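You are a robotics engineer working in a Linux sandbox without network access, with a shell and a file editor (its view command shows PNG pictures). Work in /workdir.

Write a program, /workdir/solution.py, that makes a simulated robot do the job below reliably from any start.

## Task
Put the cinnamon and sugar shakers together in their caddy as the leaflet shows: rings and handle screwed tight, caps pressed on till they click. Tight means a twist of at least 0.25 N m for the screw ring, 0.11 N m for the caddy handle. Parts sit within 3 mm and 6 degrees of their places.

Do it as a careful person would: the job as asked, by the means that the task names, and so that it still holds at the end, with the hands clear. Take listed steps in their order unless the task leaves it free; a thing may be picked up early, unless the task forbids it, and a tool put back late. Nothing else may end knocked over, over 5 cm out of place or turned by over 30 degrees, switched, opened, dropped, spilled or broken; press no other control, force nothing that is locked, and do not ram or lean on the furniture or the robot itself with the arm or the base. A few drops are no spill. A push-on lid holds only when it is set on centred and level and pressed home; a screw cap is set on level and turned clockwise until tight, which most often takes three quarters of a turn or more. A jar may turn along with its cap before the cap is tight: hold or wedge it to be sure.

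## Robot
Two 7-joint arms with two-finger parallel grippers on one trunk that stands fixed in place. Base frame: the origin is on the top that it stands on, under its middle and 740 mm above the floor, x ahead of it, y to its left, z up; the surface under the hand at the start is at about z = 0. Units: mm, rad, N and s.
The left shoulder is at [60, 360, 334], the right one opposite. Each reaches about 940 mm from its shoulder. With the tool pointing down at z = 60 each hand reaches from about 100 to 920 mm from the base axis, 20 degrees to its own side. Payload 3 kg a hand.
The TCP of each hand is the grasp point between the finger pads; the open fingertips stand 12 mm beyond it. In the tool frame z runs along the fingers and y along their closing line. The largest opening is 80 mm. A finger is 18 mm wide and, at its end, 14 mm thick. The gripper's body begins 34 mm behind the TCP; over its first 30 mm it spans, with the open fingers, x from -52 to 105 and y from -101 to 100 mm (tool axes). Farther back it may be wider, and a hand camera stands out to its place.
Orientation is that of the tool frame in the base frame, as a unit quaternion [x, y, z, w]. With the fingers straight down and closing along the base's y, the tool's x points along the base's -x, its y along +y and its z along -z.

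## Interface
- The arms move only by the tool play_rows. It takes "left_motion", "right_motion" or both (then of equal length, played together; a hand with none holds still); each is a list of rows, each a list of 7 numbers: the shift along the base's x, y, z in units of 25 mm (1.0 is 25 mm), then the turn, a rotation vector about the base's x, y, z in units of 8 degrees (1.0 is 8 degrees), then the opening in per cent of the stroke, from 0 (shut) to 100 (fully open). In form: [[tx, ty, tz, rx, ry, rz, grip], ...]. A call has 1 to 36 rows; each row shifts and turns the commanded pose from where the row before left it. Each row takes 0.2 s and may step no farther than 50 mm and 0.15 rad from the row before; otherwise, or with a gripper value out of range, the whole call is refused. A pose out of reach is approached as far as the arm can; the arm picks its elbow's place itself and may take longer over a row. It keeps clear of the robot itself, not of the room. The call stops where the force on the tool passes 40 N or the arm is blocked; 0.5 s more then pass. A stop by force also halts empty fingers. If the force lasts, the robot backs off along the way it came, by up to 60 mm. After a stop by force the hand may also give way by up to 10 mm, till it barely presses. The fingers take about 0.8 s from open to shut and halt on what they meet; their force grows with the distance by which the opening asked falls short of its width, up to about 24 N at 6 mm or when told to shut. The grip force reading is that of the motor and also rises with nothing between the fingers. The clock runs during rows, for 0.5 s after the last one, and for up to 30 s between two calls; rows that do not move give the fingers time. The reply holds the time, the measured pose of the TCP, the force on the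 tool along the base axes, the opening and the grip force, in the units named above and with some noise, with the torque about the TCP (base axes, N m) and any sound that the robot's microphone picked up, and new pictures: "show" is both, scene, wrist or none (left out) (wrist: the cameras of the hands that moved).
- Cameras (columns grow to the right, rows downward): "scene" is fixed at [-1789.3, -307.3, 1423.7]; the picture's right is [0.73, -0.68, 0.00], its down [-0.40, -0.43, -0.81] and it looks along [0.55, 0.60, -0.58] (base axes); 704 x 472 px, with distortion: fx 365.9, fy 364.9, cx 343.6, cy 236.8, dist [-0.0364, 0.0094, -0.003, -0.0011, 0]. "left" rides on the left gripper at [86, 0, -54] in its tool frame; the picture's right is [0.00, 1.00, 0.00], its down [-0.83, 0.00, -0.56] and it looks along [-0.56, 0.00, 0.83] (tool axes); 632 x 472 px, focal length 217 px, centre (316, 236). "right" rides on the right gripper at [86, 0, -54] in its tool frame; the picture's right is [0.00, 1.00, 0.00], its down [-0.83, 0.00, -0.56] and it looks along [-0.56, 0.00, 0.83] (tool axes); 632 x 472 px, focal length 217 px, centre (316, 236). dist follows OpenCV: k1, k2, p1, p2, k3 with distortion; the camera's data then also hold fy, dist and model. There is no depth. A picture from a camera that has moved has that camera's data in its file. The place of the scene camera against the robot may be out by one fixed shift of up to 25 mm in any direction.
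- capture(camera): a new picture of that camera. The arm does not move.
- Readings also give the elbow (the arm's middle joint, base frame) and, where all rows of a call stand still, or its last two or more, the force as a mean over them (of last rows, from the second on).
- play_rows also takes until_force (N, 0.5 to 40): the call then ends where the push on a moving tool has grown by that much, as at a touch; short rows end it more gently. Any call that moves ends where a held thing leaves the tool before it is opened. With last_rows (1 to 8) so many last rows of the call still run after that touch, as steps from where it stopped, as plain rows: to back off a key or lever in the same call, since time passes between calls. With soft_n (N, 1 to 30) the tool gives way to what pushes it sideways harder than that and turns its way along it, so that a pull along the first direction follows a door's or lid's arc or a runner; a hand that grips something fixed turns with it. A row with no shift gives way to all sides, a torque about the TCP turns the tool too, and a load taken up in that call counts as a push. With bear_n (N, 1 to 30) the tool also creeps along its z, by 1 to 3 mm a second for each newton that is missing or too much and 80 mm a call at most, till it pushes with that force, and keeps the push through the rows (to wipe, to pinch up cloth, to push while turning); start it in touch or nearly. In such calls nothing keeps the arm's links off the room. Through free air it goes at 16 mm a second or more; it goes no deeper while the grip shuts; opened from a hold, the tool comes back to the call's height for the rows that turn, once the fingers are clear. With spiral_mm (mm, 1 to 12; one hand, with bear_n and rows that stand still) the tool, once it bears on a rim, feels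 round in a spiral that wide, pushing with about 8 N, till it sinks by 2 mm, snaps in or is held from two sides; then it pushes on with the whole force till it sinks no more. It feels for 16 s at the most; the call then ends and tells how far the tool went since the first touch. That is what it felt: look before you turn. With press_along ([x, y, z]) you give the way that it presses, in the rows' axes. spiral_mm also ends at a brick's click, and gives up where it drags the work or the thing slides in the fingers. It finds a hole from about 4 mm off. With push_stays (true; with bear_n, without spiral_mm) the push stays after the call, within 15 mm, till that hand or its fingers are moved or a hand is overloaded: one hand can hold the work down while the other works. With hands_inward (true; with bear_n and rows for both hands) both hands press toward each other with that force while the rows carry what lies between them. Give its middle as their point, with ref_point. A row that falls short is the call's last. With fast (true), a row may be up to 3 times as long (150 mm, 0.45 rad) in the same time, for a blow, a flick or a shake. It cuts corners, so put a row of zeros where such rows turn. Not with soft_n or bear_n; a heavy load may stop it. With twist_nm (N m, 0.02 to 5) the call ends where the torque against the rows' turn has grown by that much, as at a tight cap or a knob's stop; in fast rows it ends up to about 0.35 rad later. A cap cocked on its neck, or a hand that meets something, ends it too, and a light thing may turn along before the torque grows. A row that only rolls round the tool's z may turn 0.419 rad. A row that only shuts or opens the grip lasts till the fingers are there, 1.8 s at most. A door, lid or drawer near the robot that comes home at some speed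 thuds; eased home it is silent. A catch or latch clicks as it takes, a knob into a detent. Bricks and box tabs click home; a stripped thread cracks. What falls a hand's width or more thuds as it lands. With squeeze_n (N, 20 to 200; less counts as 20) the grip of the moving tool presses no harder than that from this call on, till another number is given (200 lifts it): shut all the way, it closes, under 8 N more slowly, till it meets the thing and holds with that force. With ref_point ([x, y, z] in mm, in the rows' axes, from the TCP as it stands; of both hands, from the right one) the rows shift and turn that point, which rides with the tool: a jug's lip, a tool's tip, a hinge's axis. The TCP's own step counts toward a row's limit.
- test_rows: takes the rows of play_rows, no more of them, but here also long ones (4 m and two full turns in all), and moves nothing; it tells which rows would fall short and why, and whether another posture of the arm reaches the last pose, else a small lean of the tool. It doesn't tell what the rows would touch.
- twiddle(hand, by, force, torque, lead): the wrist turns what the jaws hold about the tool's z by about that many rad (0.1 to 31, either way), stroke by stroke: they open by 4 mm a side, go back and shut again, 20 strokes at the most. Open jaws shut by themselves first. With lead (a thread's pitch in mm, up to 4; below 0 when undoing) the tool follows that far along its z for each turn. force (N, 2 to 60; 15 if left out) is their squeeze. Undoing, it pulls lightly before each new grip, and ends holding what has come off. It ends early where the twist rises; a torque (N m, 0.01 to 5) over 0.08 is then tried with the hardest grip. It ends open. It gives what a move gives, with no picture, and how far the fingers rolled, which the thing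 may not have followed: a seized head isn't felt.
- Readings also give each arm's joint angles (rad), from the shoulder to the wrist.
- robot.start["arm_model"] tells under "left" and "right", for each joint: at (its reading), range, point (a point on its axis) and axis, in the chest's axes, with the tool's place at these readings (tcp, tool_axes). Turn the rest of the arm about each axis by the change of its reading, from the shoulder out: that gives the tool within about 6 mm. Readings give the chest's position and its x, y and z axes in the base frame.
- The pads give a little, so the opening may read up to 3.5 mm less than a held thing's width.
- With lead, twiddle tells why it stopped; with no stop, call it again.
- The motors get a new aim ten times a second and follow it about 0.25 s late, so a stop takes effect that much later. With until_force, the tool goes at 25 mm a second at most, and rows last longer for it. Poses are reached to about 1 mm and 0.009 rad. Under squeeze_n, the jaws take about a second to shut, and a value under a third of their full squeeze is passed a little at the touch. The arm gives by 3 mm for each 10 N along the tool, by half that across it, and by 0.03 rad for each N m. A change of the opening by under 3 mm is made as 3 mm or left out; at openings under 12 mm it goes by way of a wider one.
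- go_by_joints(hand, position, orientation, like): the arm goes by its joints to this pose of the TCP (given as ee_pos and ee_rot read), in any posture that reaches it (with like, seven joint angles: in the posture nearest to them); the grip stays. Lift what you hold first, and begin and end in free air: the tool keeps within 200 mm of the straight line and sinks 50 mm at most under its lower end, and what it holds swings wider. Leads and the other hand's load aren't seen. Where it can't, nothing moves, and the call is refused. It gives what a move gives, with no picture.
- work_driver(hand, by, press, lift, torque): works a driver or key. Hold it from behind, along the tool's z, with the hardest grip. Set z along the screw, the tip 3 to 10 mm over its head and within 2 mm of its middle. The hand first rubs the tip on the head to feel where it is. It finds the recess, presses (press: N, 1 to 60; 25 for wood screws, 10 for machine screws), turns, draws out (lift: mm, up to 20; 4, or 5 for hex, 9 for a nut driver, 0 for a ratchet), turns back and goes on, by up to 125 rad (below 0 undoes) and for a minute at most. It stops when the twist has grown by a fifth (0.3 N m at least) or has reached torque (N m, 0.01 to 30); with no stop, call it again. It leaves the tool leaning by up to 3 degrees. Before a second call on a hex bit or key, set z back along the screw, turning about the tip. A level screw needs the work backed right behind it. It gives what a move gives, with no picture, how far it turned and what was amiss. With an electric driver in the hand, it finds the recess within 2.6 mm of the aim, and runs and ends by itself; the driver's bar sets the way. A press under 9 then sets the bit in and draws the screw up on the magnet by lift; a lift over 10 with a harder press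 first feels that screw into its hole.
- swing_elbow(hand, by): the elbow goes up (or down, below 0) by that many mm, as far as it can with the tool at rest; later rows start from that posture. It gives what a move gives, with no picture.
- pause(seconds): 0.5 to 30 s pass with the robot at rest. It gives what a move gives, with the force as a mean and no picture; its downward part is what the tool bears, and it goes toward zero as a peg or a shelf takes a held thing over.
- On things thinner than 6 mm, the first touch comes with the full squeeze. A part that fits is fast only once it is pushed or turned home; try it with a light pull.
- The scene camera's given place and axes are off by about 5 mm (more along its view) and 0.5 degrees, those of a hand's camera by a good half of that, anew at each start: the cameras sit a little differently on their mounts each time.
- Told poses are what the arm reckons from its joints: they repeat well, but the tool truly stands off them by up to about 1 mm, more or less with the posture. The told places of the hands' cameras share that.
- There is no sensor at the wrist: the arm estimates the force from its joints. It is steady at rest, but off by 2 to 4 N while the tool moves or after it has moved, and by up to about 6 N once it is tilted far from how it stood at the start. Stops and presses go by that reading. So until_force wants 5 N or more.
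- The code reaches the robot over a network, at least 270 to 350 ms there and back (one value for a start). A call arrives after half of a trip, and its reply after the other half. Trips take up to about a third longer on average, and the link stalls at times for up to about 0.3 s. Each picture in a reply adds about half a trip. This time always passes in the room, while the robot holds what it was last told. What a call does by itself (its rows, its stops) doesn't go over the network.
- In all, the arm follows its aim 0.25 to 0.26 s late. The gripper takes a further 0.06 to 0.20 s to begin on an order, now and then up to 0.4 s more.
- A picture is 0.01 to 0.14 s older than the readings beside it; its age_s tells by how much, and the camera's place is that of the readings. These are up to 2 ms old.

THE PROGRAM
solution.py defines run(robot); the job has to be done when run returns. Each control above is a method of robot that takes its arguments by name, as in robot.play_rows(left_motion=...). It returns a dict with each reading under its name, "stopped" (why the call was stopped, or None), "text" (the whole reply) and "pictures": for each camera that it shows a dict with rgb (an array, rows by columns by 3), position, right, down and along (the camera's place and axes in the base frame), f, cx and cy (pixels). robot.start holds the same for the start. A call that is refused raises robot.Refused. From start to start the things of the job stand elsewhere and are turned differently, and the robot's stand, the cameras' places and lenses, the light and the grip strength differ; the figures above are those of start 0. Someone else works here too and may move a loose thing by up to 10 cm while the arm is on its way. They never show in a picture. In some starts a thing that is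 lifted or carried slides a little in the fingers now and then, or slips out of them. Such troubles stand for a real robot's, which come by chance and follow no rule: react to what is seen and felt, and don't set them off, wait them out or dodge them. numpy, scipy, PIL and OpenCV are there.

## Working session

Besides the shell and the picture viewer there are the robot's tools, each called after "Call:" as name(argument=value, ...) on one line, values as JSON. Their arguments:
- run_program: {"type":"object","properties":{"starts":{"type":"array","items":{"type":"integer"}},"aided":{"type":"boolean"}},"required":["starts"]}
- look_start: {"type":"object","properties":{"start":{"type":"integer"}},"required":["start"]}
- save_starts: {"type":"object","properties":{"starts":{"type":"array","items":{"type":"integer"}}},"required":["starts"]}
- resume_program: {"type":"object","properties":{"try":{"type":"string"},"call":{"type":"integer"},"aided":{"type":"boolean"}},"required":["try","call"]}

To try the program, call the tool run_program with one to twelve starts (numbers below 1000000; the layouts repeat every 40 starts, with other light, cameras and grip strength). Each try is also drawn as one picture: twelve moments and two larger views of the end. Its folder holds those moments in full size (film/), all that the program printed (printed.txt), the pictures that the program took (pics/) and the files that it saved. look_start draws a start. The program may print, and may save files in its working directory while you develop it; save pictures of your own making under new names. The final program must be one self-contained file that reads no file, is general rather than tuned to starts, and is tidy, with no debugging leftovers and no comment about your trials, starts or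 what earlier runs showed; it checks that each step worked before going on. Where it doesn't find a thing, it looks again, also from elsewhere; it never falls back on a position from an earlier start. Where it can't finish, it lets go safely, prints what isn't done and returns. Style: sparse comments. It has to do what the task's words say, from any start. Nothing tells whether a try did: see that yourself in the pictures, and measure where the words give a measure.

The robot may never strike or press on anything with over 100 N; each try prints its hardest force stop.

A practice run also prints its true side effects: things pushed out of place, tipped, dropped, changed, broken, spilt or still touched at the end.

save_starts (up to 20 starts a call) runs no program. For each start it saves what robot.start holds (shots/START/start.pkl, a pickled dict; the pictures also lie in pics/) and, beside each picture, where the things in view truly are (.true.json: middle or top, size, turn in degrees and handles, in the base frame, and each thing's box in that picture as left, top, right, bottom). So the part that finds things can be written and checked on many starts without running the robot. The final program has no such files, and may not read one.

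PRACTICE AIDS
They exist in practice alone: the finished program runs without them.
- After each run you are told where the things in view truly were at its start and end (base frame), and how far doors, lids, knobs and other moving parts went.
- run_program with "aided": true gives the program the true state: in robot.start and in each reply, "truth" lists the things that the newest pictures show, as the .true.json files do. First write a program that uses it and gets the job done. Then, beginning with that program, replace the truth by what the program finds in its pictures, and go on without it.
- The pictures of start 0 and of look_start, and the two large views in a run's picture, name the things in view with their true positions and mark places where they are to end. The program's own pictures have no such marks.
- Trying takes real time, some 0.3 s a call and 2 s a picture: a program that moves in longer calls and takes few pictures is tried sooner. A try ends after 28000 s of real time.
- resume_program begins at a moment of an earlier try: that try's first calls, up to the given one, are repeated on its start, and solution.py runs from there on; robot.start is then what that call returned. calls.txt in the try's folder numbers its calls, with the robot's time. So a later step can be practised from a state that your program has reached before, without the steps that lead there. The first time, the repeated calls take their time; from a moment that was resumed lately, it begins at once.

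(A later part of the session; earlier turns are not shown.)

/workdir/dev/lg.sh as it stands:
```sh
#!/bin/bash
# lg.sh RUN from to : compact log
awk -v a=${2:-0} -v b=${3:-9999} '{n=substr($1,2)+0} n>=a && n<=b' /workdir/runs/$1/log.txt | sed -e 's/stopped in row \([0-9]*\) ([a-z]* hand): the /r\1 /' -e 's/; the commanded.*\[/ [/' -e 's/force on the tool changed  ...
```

Call:
run_program(starts=[347,348,350,387,388,320,321,322,323,324,325,326])

```text
start 347: the program ran to its end; ended at 1185 s after 515 calls; force stops 0; side effects: none; picture: runs/071_start347/film.png
truly, at the start (base frame, mm): shaker caddy middle [165.0, 62.0, 19.0], turned 0.0 degrees; cinnamon shaker middle [343.0, -133.0, 41.0], turned -20.0 degrees; gold sieve middle [356.0, 323.0, 12.0], turned 9.0 degrees; sugar shaker middle [154.0, 172.0, 41.0], turned -171.0 degrees; silver sieve middle [202.0, -170.0, 12.0], turned -69.0 degrees; screw ring middle [330.0, 45.0, 7.0], turned 43.0 degrees; brown cap middle [74.0, -79.0, 8.0], turned 166.0 degrees; screw ring middle [330.0, 236.0, 7.0], turned -26.0 degrees; white cap middle [351.0, 148.0, 8.0], turned 94.0 degrees; caddy handle middle [231.0, 243.0, 77.0], turned 71.0 degrees; leaflet middle [529.0, 161.0, 133.0], turned -89.0 degrees; handle holder middle [231.0, 243.0, 15.0], turned -109.0 degrees
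truly, at the end (base frame, mm): shaker caddy middle [401.0, -218.0, 19.0], turned -163.0 degrees; cinnamon shaker middle [444.0, -206.0, 49.0], turned 163.0 degrees; sugar shaker middle [360.0, -231.0, 49.0], turned -121.0 degrees; screw ring middle [360.0, -231.0, 86.0], turned 3.0 degrees; brown cap middle [444.0, -206.0, 103.0], turned -165.0 degrees; screw ring middle [444.0, -206.0, 86.0], turned -93.0 degrees; white cap middle [360.0, -232.0, 103.0], turned 50.0 degrees; leaflet middle [573.0, -730.0, 133.0], turned -90.0 degrees
Trying again with the cinnamon shaker: it slipped out of the fingers
Trying again with the white cap: it slipped out of the fingers
The shakers stand assembled in their caddy.

start 348: the program ran to its end; ended at 1122 s after 537 calls; force stops 0; side effects: none; picture: runs/071_start348/film.png
truly, at the start (base frame, mm): shaker caddy middle [272.0, -111.0, 19.0], turned -90.0 degrees; cinnamon shaker middle [423.0, -287.0, 41.0], turned 124.0 degrees; gold sieve middle [292.0, -284.0, 12.0], turned 130.0 degrees; sugar shaker middle [469.0, 217.0, 41.0], turned 122.0 degrees; silver sieve middle [145.0, -205.0, 12.0], turned 51.0 degrees; screw ring middle [446.0, -424.0, 7.0], turned 59.0 degrees; brown cap middle [351.0, -191.0, 8.0], turned -176.0 degrees; screw ring middle [333.0, 119.0, 7.0], turned 38.0 degrees; white cap middle [113.0, 50.0, 8.0], turned -21.0 degrees; caddy handle middle [183.0, 202.0, 77.0], turned 66.0 degrees; leaflet middle [589.0, -116.0, 133.0], turned -85.0 degrees; candied cherry middle [373.0, -595.0, 14.0], turned 20.0 degrees; candied cherry middle [317.0, -598.0, 14.0], turned -1.0 degrees; candied orange middle [374.0, -663.0, 12.0], turned -15.0 degrees; candied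 pumpkin strip middle [319.0, -662.0, 11.0], turned 9.0 degrees; fruit dish middle [317.0, -630.0, 6.0], turned -90.0 degrees
truly, at the end (base frame, mm): shaker caddy middle [340.0, -22.0, 19.0], turned -48.0 degrees; cinnamon shaker middle [311.0, 11.0, 49.0], turned -58.0 degrees; sugar shaker middle [370.0, -54.0, 49.0], turned -78.0 degrees; silver sieve middle [370.0, -53.0, 95.0], turned 161.0 degrees; screw ring middle [311.0, 11.0, 86.0], turned 113.0 degrees; brown cap middle [310.0, 11.0, 103.0], turned -175.0 degrees; screw ring middle [370.0, -54.0, 86.0], turned 9.0 degrees; white cap middle [370.0, -53.0, 103.0], turned -5.0 degrees; caddy handle middle [340.0, -22.0, 98.0], turned 63.0 degrees; leaflet middle [623.0, -880.0, 133.0], turned -90.0 degrees; candied orange middle [374.0, -663.0, 12.0], turned -15.0 degrees; candied pumpkin strip middle [319.0, -662.0, 11.0], turned 9.0 degrees; candied cherry middle [373.0, -595.0, 14.0], turned 20.0 degrees
The shakers stand assembled in their caddy.

start 350: the program ran to its end; ended at 1098 s after 497 calls; force stops 0; side effects: none; picture: runs/071_start350/film.png
truly, at the start (base frame, mm): shaker caddy middle [191.0, -6.0, 19.0], turned -141.0 degrees; cinnamon shaker middle [405.0, -319.0, 41.0], turned -8.0 degrees; gold sieve middle [198.0, 198.0, 12.0], turned 9.0 degrees; sugar shaker middle [73.0, 135.0, 41.0], turned -79.0 degrees; silver sieve middle [418.0, -30.0, 12.0], turned 111.0 degrees; screw ring middle [302.0, -152.0, 7.0], turned -129.0 degrees; brown cap middle [426.0, -119.0, 8.0], turned -101.0 degrees; screw ring middle [341.0, -4.0, 7.0], turned 91.0 degrees; white cap middle [288.0, 120.0, 8.0], turned 124.0 degrees; caddy handle middle [419.0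, 235.0, 77.0], turned 74.0 degrees; handle holder middle [419.0, 235.0, 15.0], turned -106.0 degrees; leaflet middle [596.0, -77.0, 133.0], turned -93.0 degrees
truly, at the end (base frame, mm): shaker caddy middle [319.0, 2.0, 19.0], turned -144.0 degrees; cinnamon shaker middle [354.0, 29.0, 49.0], turned -173.0 degrees; gold sieve middle [354.0, 29.0, 95.0], turned 150.0 degrees; sugar shaker middle [283.0, -25.0, 49.0], turned -63.0 degrees; silver sieve middle [284.0, -25.0, 95.0], turned -93.0 degrees; screw ring middle [354.0, 29.0, 86.0], turned -112.0 degrees; brown cap middle [354.0, 29.0, 103.0], turned -84.0 degrees; screw ring middle [283.0, -25.0, 86.0], turned -18.0 degrees; white cap middle [284.0, -25.0, 103.0], turned 112.0 degrees; caddy handle middle [319.0, 2.0, 98.0], turned 70.0 degrees; leaflet middle [623.0, -780.0, 133.0], turned -90.0 degrees
Trying again with the second ring: it slipped out of the fingers
The shakers stand assembled in their caddy.

start 387: the program ran to its end; ended at 1132 s after 523 calls; force stops 0; side effects: none; picture: runs/071_start387/film.png
truly, at the start (base frame, mm): shaker caddy middle [165.0, 62.0, 19.0], turned 0.0 degrees; cinnamon shaker middle [343.0, -133.0, 41.0], turned -20.0 degrees; gold sieve middle [356.0, 323.0, 12.0], turned 9.0 degrees; sugar shaker middle [154.0, 172.0, 41.0], turned -171.0 degrees; silver sieve middle [202.0, -170.0, 12.0], turned -69.0 degrees; screw ring middle [330.0, 45.0, 7.0], turned 43.0 degrees; brown cap middle [74.0, -79.0, 8.0], turned 166.0 degrees; screw ring middle [330.0, 236.0, 7.0], turned -26.0 degrees; white cap middle [351.0, 148.0, 8.0], turned 94.0 degrees; caddy handle middle [231.0, 243.0, 77.0], turned 71.0 degrees; leaflet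 middle [529.0, 161.0, 133.0], turned -89.0 degrees; handle holder middle [231.0, 243.0, 15.0], turned -109.0 degrees
truly, at the end (base frame, mm): shaker caddy middle [300.0, -82.0, 19.0], turned -77.0 degrees; cinnamon shaker middle [291.0, -38.0, 49.0], turned 140.0 degrees; sugar shaker middle [311.0, -124.0, 49.0], turned 8.0 degrees; screw ring middle [291.0, -38.0, 86.0], turned 7.0 degrees; brown cap middle [291.0, -39.0, 103.0], turned 152.0 degrees; screw ring middle [311.0, -124.0, 86.0], turned -87.0 degrees; white cap middle [311.0, -124.0, 103.0], turned 52.0 degrees; caddy handle middle [300.0, -82.0, 98.0], turned 13.0 degrees; leaflet middle [573.0, -730.0, 133.0], turned -90.0 degrees
The shakers stand assembled in their caddy.

start 388: the program ran to its end; ended at 1112 s after 538 calls; force stops 0; side effects: none; picture: runs/071_start388/film.png
truly, at the start (base frame, mm): shaker caddy middle [272.0, -111.0, 19.0], turned -90.0 degrees; cinnamon shaker middle [423.0, -287.0, 41.0], turned 124.0 degrees; gold sieve middle [292.0, -284.0, 12.0], turned 130.0 degrees; sugar shaker middle [469.0, 217.0, 41.0], turned 122.0 degrees; screw ring middle [446.0, -424.0, 7.0], turned 59.0 degrees; brown cap middle [351.0, -191.0, 8.0], turned -176.0 degrees; screw ring middle [333.0, 119.0, 7.0], turned 38.0 degrees; caddy handle middle [183.0, 202.0, 77.0], turned 66.0 degrees; leaflet middle [589.0, -116.0, 133.0], turned -85.0 degrees; candied cherry middle [373.0, -595.0, 14.0], turned 20.0 degrees; candied cherry middle [317.0, -598.0, 14.0], turned -1.0 degrees; candied orange middle [374.0, -663.0, 12.0], turned -15.0 degrees; fruit dish middle [317.0, -630.0, 6.0], turned -90.0 degrees; candied orange middle [261.0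, -597.0, 12.0], turned 18.0 degrees; candied pumpkin strip middle [319.0, -662.0, 11.0], turned 9.0 degrees; candied fig middle [257.0, -661.0, 18.0], turned -15.0 degrees
truly, at the end (base frame, mm): shaker caddy middle [339.0, -20.0, 19.0], turned -41.0 degrees; cinnamon shaker middle [306.0, 9.0, 49.0], turned -48.0 degrees; sugar shaker middle [374.0, -49.0, 49.0], turned -116.0 degrees; silver sieve middle [374.0, -49.0, 95.0], turned 150.0 degrees; screw ring middle [306.0, 9.0, 86.0], turned 123.0 degrees; brown cap middle [305.0, 8.0, 103.0], turned -172.0 degrees; screw ring middle [374.0, -49.0, 86.0], turned -5.0 degrees; white cap middle [374.0, -49.0, 103.0], turned 1.0 degrees; caddy handle middle [339.0, -20.0, 98.0], turned 69.0 degrees; leaflet middle [623.0, -880.0, 133.0], turned -90.0 degrees; candied orange middle [374.0, -663.0, 12.0], turned -15.0 degrees; candied pumpkin strip middle [319.0, -662.0, 11.0], turned 9.0 degrees; candied cherry middle [373.0, -595.0, 14.0], turned 20.0 degrees
The shakers stand assembled in their caddy.

start 320: the program ran to its end; ended at 1126 s after 507 calls; force stops 0; side effects: none; picture: runs/071_start320/film.png
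truly, at the start (base frame, mm): shaker caddy middle [160.0, -85.0, 19.0], turned 173.0 degrees; cinnamon shaker middle [208.0, 17.0, 41.0], turned 31.0 degrees; gold sieve middle [390.0, 230.0, 12.0], turned -134.0 degrees; sugar shaker middle [239.0, 212.0, 41.0], turned 22.0 degrees; silver sieve middle [239.0, -251.0, 12.0], turned 9.0 degrees; screw ring middle [385.0, -143.0, 7.0], turned 73.0 degrees; brown cap middle [303.0, -9.0, 8.0], turned -49.0 degrees; screw ring middle [304.0, 104.0, 7.0], turned 163.0 degrees; white cap middle [297.0, -95.0, 8.0], turned 135.0 degrees; caddy handle middle [269.0, 357.0, 77.0], turned 76.0 degrees; leaflet middle [574.0, -21.0, 133.0], turned -95.0 degrees; candied cherry middle [373.0, -496.0, 14.0], turned 20.0 degrees; candied cherry middle [317.0, -499.0, 14.0], turned -1.0 degrees; candied orange middle [374.0, -563.0, 12.0], turned -15.0 degrees; fruit dish middle [317.0, -530.0, 6.0], turned -90.0 degrees; candied orange middle [261.0, -497.0, 12.0], turned 18.0 degrees
truly, at the end (base frame, mm): shaker caddy middle [402.0, 78.0, 19.0], turned 71.0 degrees; cinnamon shaker middle [389.0, 36.0, 49.0], turned -176.0 degrees; sugar shaker middle [416.0, 119.0, 49.0], turned 160.0 degrees; screw ring middle [389.0, 36.0, 86.0], turned 55.0 degrees; brown cap middle [389.0, 37.0, 103.0], turned -44.0 degrees; screw ring middle [416.0, 119.0, 86.0], turned 155.0 degrees; white cap middle [416.0, 119.0, 103.0], turned 155.0 degrees; caddy handle middle [402.0, 78.0, 98.0], turned -3.0 degrees; leaflet middle [623.0, -780.0, 133.0], turned -90.0 degrees
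Trying again with the silver sieve: it slipped out of the fingers
Trying again with the white cap: it finds no seat on the second ring
The shakers stand assembled in their caddy.

start 321: the program ran to its end; ended at 1046 s after 476 calls; force stops 0; side effects: none; picture: runs/071_start321/film.png
truly, at the start (base frame, mm): shaker caddy middle [301.0, 145.0, 19.0], turned 58.0 degrees; cinnamon shaker middle [209.0, -211.0, 41.0], turned -100.0 degrees; gold sieve middle [388.0, 297.0, 12.0], turned 92.0 degrees; sugar shaker middle [468.0, 292.0, 41.0], turned 44.0 degrees; silver sieve middle [138.0, -108.0, 12.0], turned 134.0 degrees; screw ring middle [269.0, -19.0, 7.0], turned -41.0 degrees; screw ring middle [168.0, 195.0, 7.0], turned -46.0 degrees; white cap middle [377.0, 374.0, 8.0], turned -12.0 degrees; caddy handle middle [246.0, 306.0, 77.0], turned 59.0 degrees; leaflet middle [510.0, 24.0, 133.0], turned -85.0 degrees; handle holder middle [246.0, 306.0, 15.0], turned -121.0 degrees
truly, at the end (base frame, mm): shaker caddy middle [299.0, -99.0, 19.0], turned 44.0 degrees; cinnamon shaker middle [268.0, -130.0, 49.0], turned 104.0 degrees; sugar shaker middle [330.0, -68.0, 49.0], turned 141.0 degrees; screw ring middle [330.0, -68.0, 86.0], turned -93.0 degrees; brown cap middle [267.0, -130.0, 103.0], turned -169.0 degrees; screw ring middle [268.0, -130.0, 86.0], turned 66.0 degrees; white cap middle [331.0, -69.0, 103.0], turned -71.0 degrees; caddy handle middle [299.0, -99.0, 98.0], turned 106.0 degrees; leaflet middle [623.0, -680.0, 133.0], turned -90.0 degrees
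The shakers stand assembled in their caddy.

start 322: the program ran to its end; ended at 1071 s after 470 calls; force stops 0; side effects: none; picture: runs/071_start322/film.png
truly, at the start (base frame, mm): shaker caddy middle [316.0, -65.0, 19.0], turned 6.0 degrees; gold sieve middle [297.0, 221.0, 12.0], turned -50.0 degrees; sugar shaker middle [170.0, 58.0, 41.0], turned 172.0 degrees; screw ring middle [124.0, -131.0, 7.0], turned 85.0 degrees; brown cap middle [265.0, -196.0, 8.0], turned -63.0 degrees; screw ring middle [279.0, 38.0, 7.0], turned 89.0 degrees; white cap middle [354.0, 88.0, 8.0], turned 18.0 degrees; leaflet middle [576.0, -55.0, 133.0], turned -97.0 degrees; handle holder middle [429.0, 230.0, 15.0], turned -93.0 degrees; candied cherry middle [373.0, -596.0, 14.0], turned 20.0 degrees
truly, at the end (base frame, mm): shaker caddy middle [361.0, -60.0, 19.0], turned 79.0 degrees; cinnamon shaker middle [353.0, -102.0, 49.0], turned -109.0 degrees; sugar shaker middle [369.0, -16.0, 49.0], turned -11.0 degrees; silver sieve middle [369.0, -15.0, 95.0], turned 173.0 degrees; screw ring middle [353.0, -102.0, 86.0], turned 58.0 degrees; brown cap middle [353.0, -103.0, 103.0], turned -52.0 degrees; screw ring middle [369.0, -16.0, 86.0], turned 101.0 degrees; white cap middle [369.0, -15.0, 103.0], turned 9.0 degrees; caddy handle middle [361.0, -60.0, 98.0], turned 72.0 degrees; leaflet middle [623.0, -880.0, 133.0], turned -90.0 degrees; candied orange middle [374.0, -663.0, 12.0], turned -15.0 degrees; candied pumpkin strip middle [319.0, -662.0, 11.0], turned 9.0 degrees; candied cherry middle [373.0, -596.0, 14.0], turned 20.0 degrees
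The shakers stand assembled in their caddy.

start 323: the program ran to its end; ended at 1155 s after 522 calls; force stops 0; side effects: none; picture: runs/071_start323/film.png
truly, at the start (base frame, mm): shaker caddy middle [323.0, -133.0, 19.0], turned -96.0 degrees; cinnamon shaker middle [241.0, -382.0, 41.0], turned 21.0 degrees; gold sieve middle [314.0, 44.0, 12.0], turned -63.0 degrees; sugar shaker middle [506.0, 127.0, 41.0], turned -11.0 degrees; silver sieve middle [334.0, -378.0, 12.0], turned -164.0 degrees; screw ring middle [216.0, -227.0, 7.0], turned -114.0 degrees; brown cap middle [230.0, -112.0, 8.0], turned 114.0 degrees; caddy handle middle [323.0, 127.0, 77.0], turned 96.0 degrees; leaflet middle [592.0, -202.0, 133.0], turned -83.0 degrees; candied cherry middle [373.0, -596.0, 14.0], turned 20.0 degrees; candied cherry middle [317.0, -599.0, 14.0], turned -1.0 degrees; candied orange middle [261.0, -597.0, 12.0], turned 18.0 degrees; handle holder middle [323.0, 127.0, 15.0], turned -84.0 degrees; fruit dish middle [317.0, -630.0, 6.0], turned -90.0 degrees; candied orange middle [374.0, -663.0, 12.0], turned -15.0 degrees; candied pumpkin strip middle [319.0, -662.0, 11.0], turned 9.0 degrees
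truly, at the end (base frame, mm): shaker caddy middle [339.0, -139.0, 19.0], turned -139.0 degrees; cinnamon shaker middle [373.0, -111.0, 49.0], turned 132.0 degrees; sugar shaker middle [307.0, -168.0, 49.0], turned -45.0 degrees; screw ring middle [307.0, -168.0, 86.0], turned -22.0 degrees; brown cap middle [372.0, -111.0, 103.0], turned 99.0 degrees; screw ring middle [373.0, -111.0, 86.0], turned -72.0 degrees; white cap middle [307.0, -169.0, 103.0], turned -94.0 degrees; caddy handle middle [339.0, -139.0, 98.0], turned 81.0 degrees; leaflet middle [623.0, -880.0, 133.0], turned -90.0 degrees; candied orange middle [374.0, -663.0, 12.0], turned -15.0 degrees; candied pumpkin strip middle [319.0, -662.0, 11.0], turned 9.0 degrees; candied cherry middle [373.0, -596.0, 14.0], turned 20.0 degrees
Trying again with the sugar shaker: it slipped out of the fingers
Trying again with the silver sieve: the jaws missed the silver sieve and stand 0 mm apart
The shakers stand assembled in their caddy.

start 324: the program ran to its end; ended at 1153 s after 526 calls; force stops 0; side effects: none; picture: runs/071_start324/film.png
truly, at the start (base frame, mm): shaker caddy middle [340.0, 49.0, 19.0], turned -6.0 degrees; cinnamon shaker middle [188.0, -172.0, 41.0], turned -20.0 degrees; gold sieve middle [370.0, -118.0, 12.0], turned -164.0 degrees; silver sieve middle [204.0, 96.0, 12.0], turned -48.0 degrees; screw ring middle [400.0, -224.0, 7.0], turned -164.0 degrees; brown cap middle [272.0, -207.0, 8.0], turned 159.0 degrees; screw ring middle [368.0, 389.0, 7.0], turned 180.0 degrees; caddy handle middle [272.0, 174.0, 77.0], turned 90.0 degrees; leaflet middle [608.0, -87.0, 133.0], turned -88.0 degrees; handle holder middle [272.0, 174.0, 15.0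], turned -90.0 degrees; candied cherry middle [373.0, -495.0, 14.0], turned 20.0 degrees
truly, at the end (base frame, mm): shaker caddy middle [360.0, -1.0, 19.0], turned -38.0 degrees; cinnamon shaker middle [326.0, 26.0, 49.0], turned 155.0 degrees; sugar shaker middle [396.0, -28.0, 49.0], turned -79.0 degrees; screw ring middle [326.0, 26.0, 86.0], turned -166.0 degrees; brown cap middle [326.0, 26.0, 103.0], turned 179.0 degrees; screw ring middle [396.0, -28.0, 86.0], turned 108.0 degrees; white cap middle [396.0, -28.0, 103.0], turned -84.0 degrees; caddy handle middle [360.0, -1.0, 98.0], turned 78.0 degrees; leaflet middle [623.0, -780.0, 133.0], turned -90.0 degrees
Trying again with the second ring: the jaws missed the second ring and stand 0 mm apart
The shakers stand assembled in their caddy.

start 325: the program ran to its end; ended at 1208 s after 513 calls; force stops 0; side effects: none; picture: runs/071_start325/film.png
truly, at the start (base frame, mm): shaker caddy middle [290.0, 52.0, 19.0], turned -83.0 degrees; cinnamon shaker middle [300.0, -209.0, 41.0], turned 123.0 degrees; gold sieve middle [229.0, 274.0, 12.0], turned -83.0 degrees; sugar shaker middle [427.0, 210.0, 41.0], turned 152.0 degrees; brown cap middle [388.0, 78.0, 8.0], turned 27.0 degrees; screw ring middle [208.0, -119.0, 7.0], turned 62.0 degrees; white cap middle [200.0, 1.0, 8.0], turned -170.0 degrees; caddy handle middle [321.0, 200.0, 77.0], turned 87.0 degrees; leaflet middle [581.0, 30.0, 133.0], turned -92.0 degrees; handle holder middle [321.0, 200.0, 15.0], turned -93.0 degrees; candied cherry middle [373.0, -496.0, 14.0], turned 20.0 degrees
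truly, at the end (base frame, mm): shaker caddy middle [359.0, -57.0, 19.0], turned -115.0 degrees; cinnamon shaker middle [379.0, -16.0, 49.0], turned -31.0 degrees; sugar shaker middle [340.0, -97.0, 49.0], turned -73.0 degrees; screw ring middle [379.0, -16.0, 86.0], turned -82.0 degrees; brown cap middle [379.0, -16.0, 103.0], turned 13.0 degrees; screw ring middle [340.0, -97.0, 86.0], turned 61.0 degrees; white cap middle [341.0, -97.0, 103.0], turned -165.0 degrees; caddy handle middle [359.0, -57.0, 98.0], turned 62.0 degrees; leaflet middle [623.0, -780.0, 133.0], turned -90.0 degrees
Trying again with the cinnamon shaker: it slipped out of the fingers
Trying again with the silver sieve: it slipped out of the fingers
The shakers stand assembled in their caddy.

start 326: the program ran to its end; ended at 1084 s after 463 calls; force stops 0; side effects: none; picture: runs/071_start326/film.png
truly, at the start (base frame, mm): shaker caddy middle [180.0, -34.0, 19.0], turned 33.0 degrees; cinnamon shaker middle [427.0, -235.0, 41.0], turned 163.0 degrees; gold sieve middle [294.0, -154.0, 12.0], turned 87.0 degrees; sugar shaker middle [325.0, 108.0, 41.0], turned 72.0 degrees; silver sieve middle [211.0, -171.0, 12.0], turned 48.0 degrees; screw ring middle [140.0, -252.0, 7.0], turned 0.0 degrees; brown cap middle [232.0, -246.0, 8.0], turned -7.0 degrees; screw ring middle [432.0, 141.0, 7.0], turned -17.0 degrees; white cap middle [423.0, 241.0, 8.0], turned -157.0 degrees; caddy handle middle [373.0, 334.0, 77.0], turned 113.0 degrees; leaflet middle [598.0, -55.0, 133.0], turned -92.0 degrees; candied cherry middle [373.0, -495.0, 14.0], turned 20.0 degrees; candied cherry middle [317.0, -498.0, 14.0], turned -1.0 degrees; candied orange middle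 [374.0, -563.0, 12.0], turned -15.0 degrees; fruit dish middle [317.0, -530.0, 6.0], turned -90.0 degrees; candied orange middle [261.0, -497.0, 12.0], turned 18.0 degrees
truly, at the end (base frame, mm): shaker caddy middle [397.0, -27.0, 19.0], turned 80.0 degrees; cinnamon shaker middle [390.0, -71.0, 49.0], turned 4.0 degrees; sugar shaker middle [405.0, 18.0, 49.0], turned -125.0 degrees; silver sieve middle [405.0, 18.0, 95.0], turned -98.0 degrees; screw ring middle [390.0, -71.0, 86.0], turned -2.0 degrees; brown cap middle [390.0, -72.0, 103.0], turned 58.0 degrees; screw ring middle [405.0, 18.0, 86.0], turned -34.0 degrees; white cap middle [405.0, 18.0, 103.0], turned -169.0 degrees; caddy handle middle [397.0, -27.0, 98.0], turned 18.0 degrees; leaflet middle [623.0, -780.0, 133.0], turned -90.0 degrees
Trying again with the silver sieve: it slipped out of the fingers
The shakers stand assembled in their caddy.
```

View /workdir/runs/071_start347/film.png

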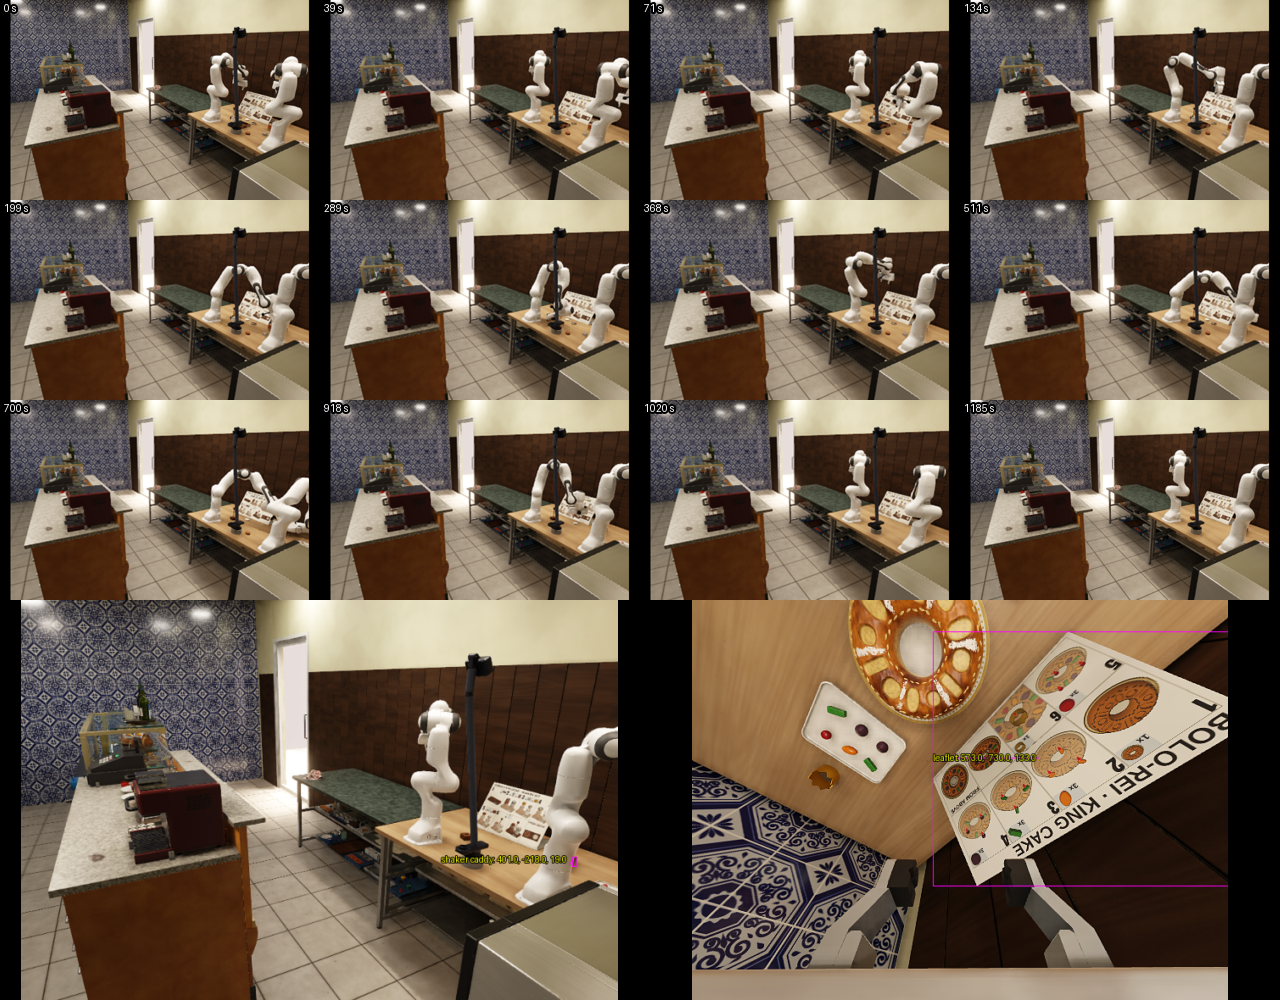

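```bash
cd /workdir && dev/lg.sh 071_start347 440 9999 140 | grep -v "touch\|more\|pinpoint?" | tail -32; echo; grep -n "BRING white cap" runs/071_start320/log.txt;  awk '/BRING white cap/{p=1} /PRESS white cap/{p=0} p' runs/071_start320/log.txt | grep -v "pinpoint?" | sed -e 's/  */ /g' | cut -c1-150; grep -h swing runs/071*/log.txt | tr '\n' ' '
```

```text
[449] play_rows left [361.9, -233.5, 122.7] [-1.5, 3.1, 15.1] ['heard: snap']
[449] press [ 361.9 -233.5 122.7] [-1.5 3.1 15.1] [True, False]
[452] pinpoint white cap 0.63 [ 361.6 -231.94 96. ]
[452] BRING handle handle
[452] TAKE_STANCE right:[232. 243. 114.] y254 t30 
[452] TAKE_STANCE right:[232. 243. 114.] y14 t45 
[460] GRASP handle right:[232. 243. 114.] y14 t45
[461] pinpoint handle 0.78 [231.73 242.49 5. ]
[464] DELIVER handle right:[ 400. -217. 138.] y38 t45 handle 
[468] load handle 0.33 [-0.01 -0.51]
[468] swing 0.0
[468] pinpoint caddy 0.7 [ 402.09 -216.54 0. ]
[470] SLIP_OVER_STUD handle 
[472] tap [11. 0.] False
[474] tap [9. 0.] True
[476] tap [-10. 0.] True
[478] tap [-12. 0.] False
[480] tap [-10. 0.] True
[480] chord 19
[482] tap [-0.5 0. ] False
[488] pinpoint handle 0.67 [ 402.1 -215.97 30. ]
[488] SCREW_HANDLE handle
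[488] TAKE_STANCE right:[ 402. -216. 161.] y68 t0 
[493] pinpoint handle 0.68 [ 401.94 -215.93 30. ]
[496] twiddle [ 401.3 -216.3 156.5] [ 0.02 -0.19 0.41 2.81 0.14 0.53 1.74] 43.9 ['fingers rolled: 18.326', 'strokes: 7']
[497] twiddle right [401.7, -216.5, 155.2] [1.3, 0.3, 0.8] the twist at the wrist rose to the torque asked for []
[497] twiddle [ 401.7 -216.5 155.2] [ 0.33 -0.17 0.07 2.81 0.01 0.52 -0.86] 43.5 ['fingers rolled: 6.353', 'strokes: 5', 'stopped: the twist
[504] released 0.57
[510] released 0.22
[513] pinpoint handle 0.72 [ 401.66 -217.55 25.5 ]
[513] PRINT The shakers stand assembled in their caddy.
[515] cpu 103.74603463599999 MB 275

245:[385] BRING white cap white cap
[385] BRING white cap white cap
[385] TAKE_STANCE left:[297. -95. 14.] y-123 t0 
[390] GRASP white cap left:[297. -95. 14.] y-123 t0
[391] pinpoint white cap 0.73 [297.03 -94.6 0. ]
[394] DELIVER white cap left:[428. 117. 110.] y-93 t0 white cap 
[397] load white cap 0.59 [0.05 0.04]
[397] pinpoint second ring 0.23 [420.46 125.49 78.5 ]
[397] FOLLOW caddy 
[397] pinpoint caddy 0.43 [401.61 79.32 0. ]
[397] pinpoint second ring 0.65 [409.16 121.42 78.5 ]
[397] PRINT Trying again with the white cap: it finds no seat on the second ring
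[397] RECOVER
[397] PUT_BACK 
[401] play_rows left [297.1, -94.7, 15.1] [-0.8, 3.1, 1.0] stopped in row 11 (left hand): the force on the tool changed by as much as was asked; the c
[401] touch [0.38 0.38 6.04]
[404] FOLLOW white cap 
[404] found [297. -93.98 0. ] 0.74
[404] seek [297. -93.98 8. ] [-0. 0.] 0.77 77
[404] seek [297.31 -93.68 8. ] [ -0. 180.] 0.52 124
[404] seek [304.36 -87.05 22. ] [46. 90.] 0.26 102
[404] seek [301.85 -89.11 22. ] [222. 90.] 0.31 150
[404] seek [301.54 -89.3 22. ] [220. 90.] 0.31 149
[404] seek [301.37 -82.32 22. ] [395. 90.] 0.24 102
[404] seek [301.9 -89.01 22. ] [222. 90.] 0.31 150
[404] seek [304.08 -87.29 22. ] [402. 90.] 0.27 102
[404] seek [297.33 -93.66 8. ] [ -0. 180.] 0.52 124
[404] seek [297. -93.99 8. ] [-0. 0.] 0.77 77
[404] seek [160.71 -16.67 8. ] [ -0. 180.] 0.1 127
[404] seek [160.71 -18.72 8. ] [-0. 0.] 0.11 79
[404] seek [365.79 16.21 8. ] [ -0. 180.] 0.12 38
[404] seek [365.82 19.04 8. ] [-0. 0.] 0.17 22
[404] pinpoint white cap 0.74 [296.98 -94.01 0. ]
[404] OVERLOOK [409.16 121.42 86. ]
[404] TAKE_STANCE right:[409. 121. 205.] y39 t0 
[412] pinpoint second ring 0.66 [409.61 120.21 78.5 ]
[412] TAKE_STANCE left:[297. -94. 14.] y-122 t0 
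[420] GRASP white cap left:[297. -94. 14.] y-122 t0
[421] pinpoint white cap 0.74 [297.05 -94.19 0. ]
[424] DELIVER white cap left:[410. 120. 110.] y-94 t0 white cap 
[427] load white cap 0.51 [ 0. -4.37]
[427] pinpoint second ring 0.57 [409.81 121.94 78.5 ]
[430] play_rows left [410.2, 121.2, 115.0] [-0.8, 1.9, -0.2] stopped in row 13 (left hand): the force on the tool changed by as much as was asked; the
[430] touch [ 0.43 -0.22 10.6 ]
[433] pinpoint white cap 0.56 [409.69 121.61 96. ]
[457] swing 0.0 [428] swing 0.0 [419] swing 0.0 [474] swing 0.0 [467] swing 0.0 [465] swing 0.0 [414] swing 0.0 [468] swing 0.0 [459] swing 0.0 [447] swing 0.0 [473] swing 0.0 [458] swing 0.0 
```

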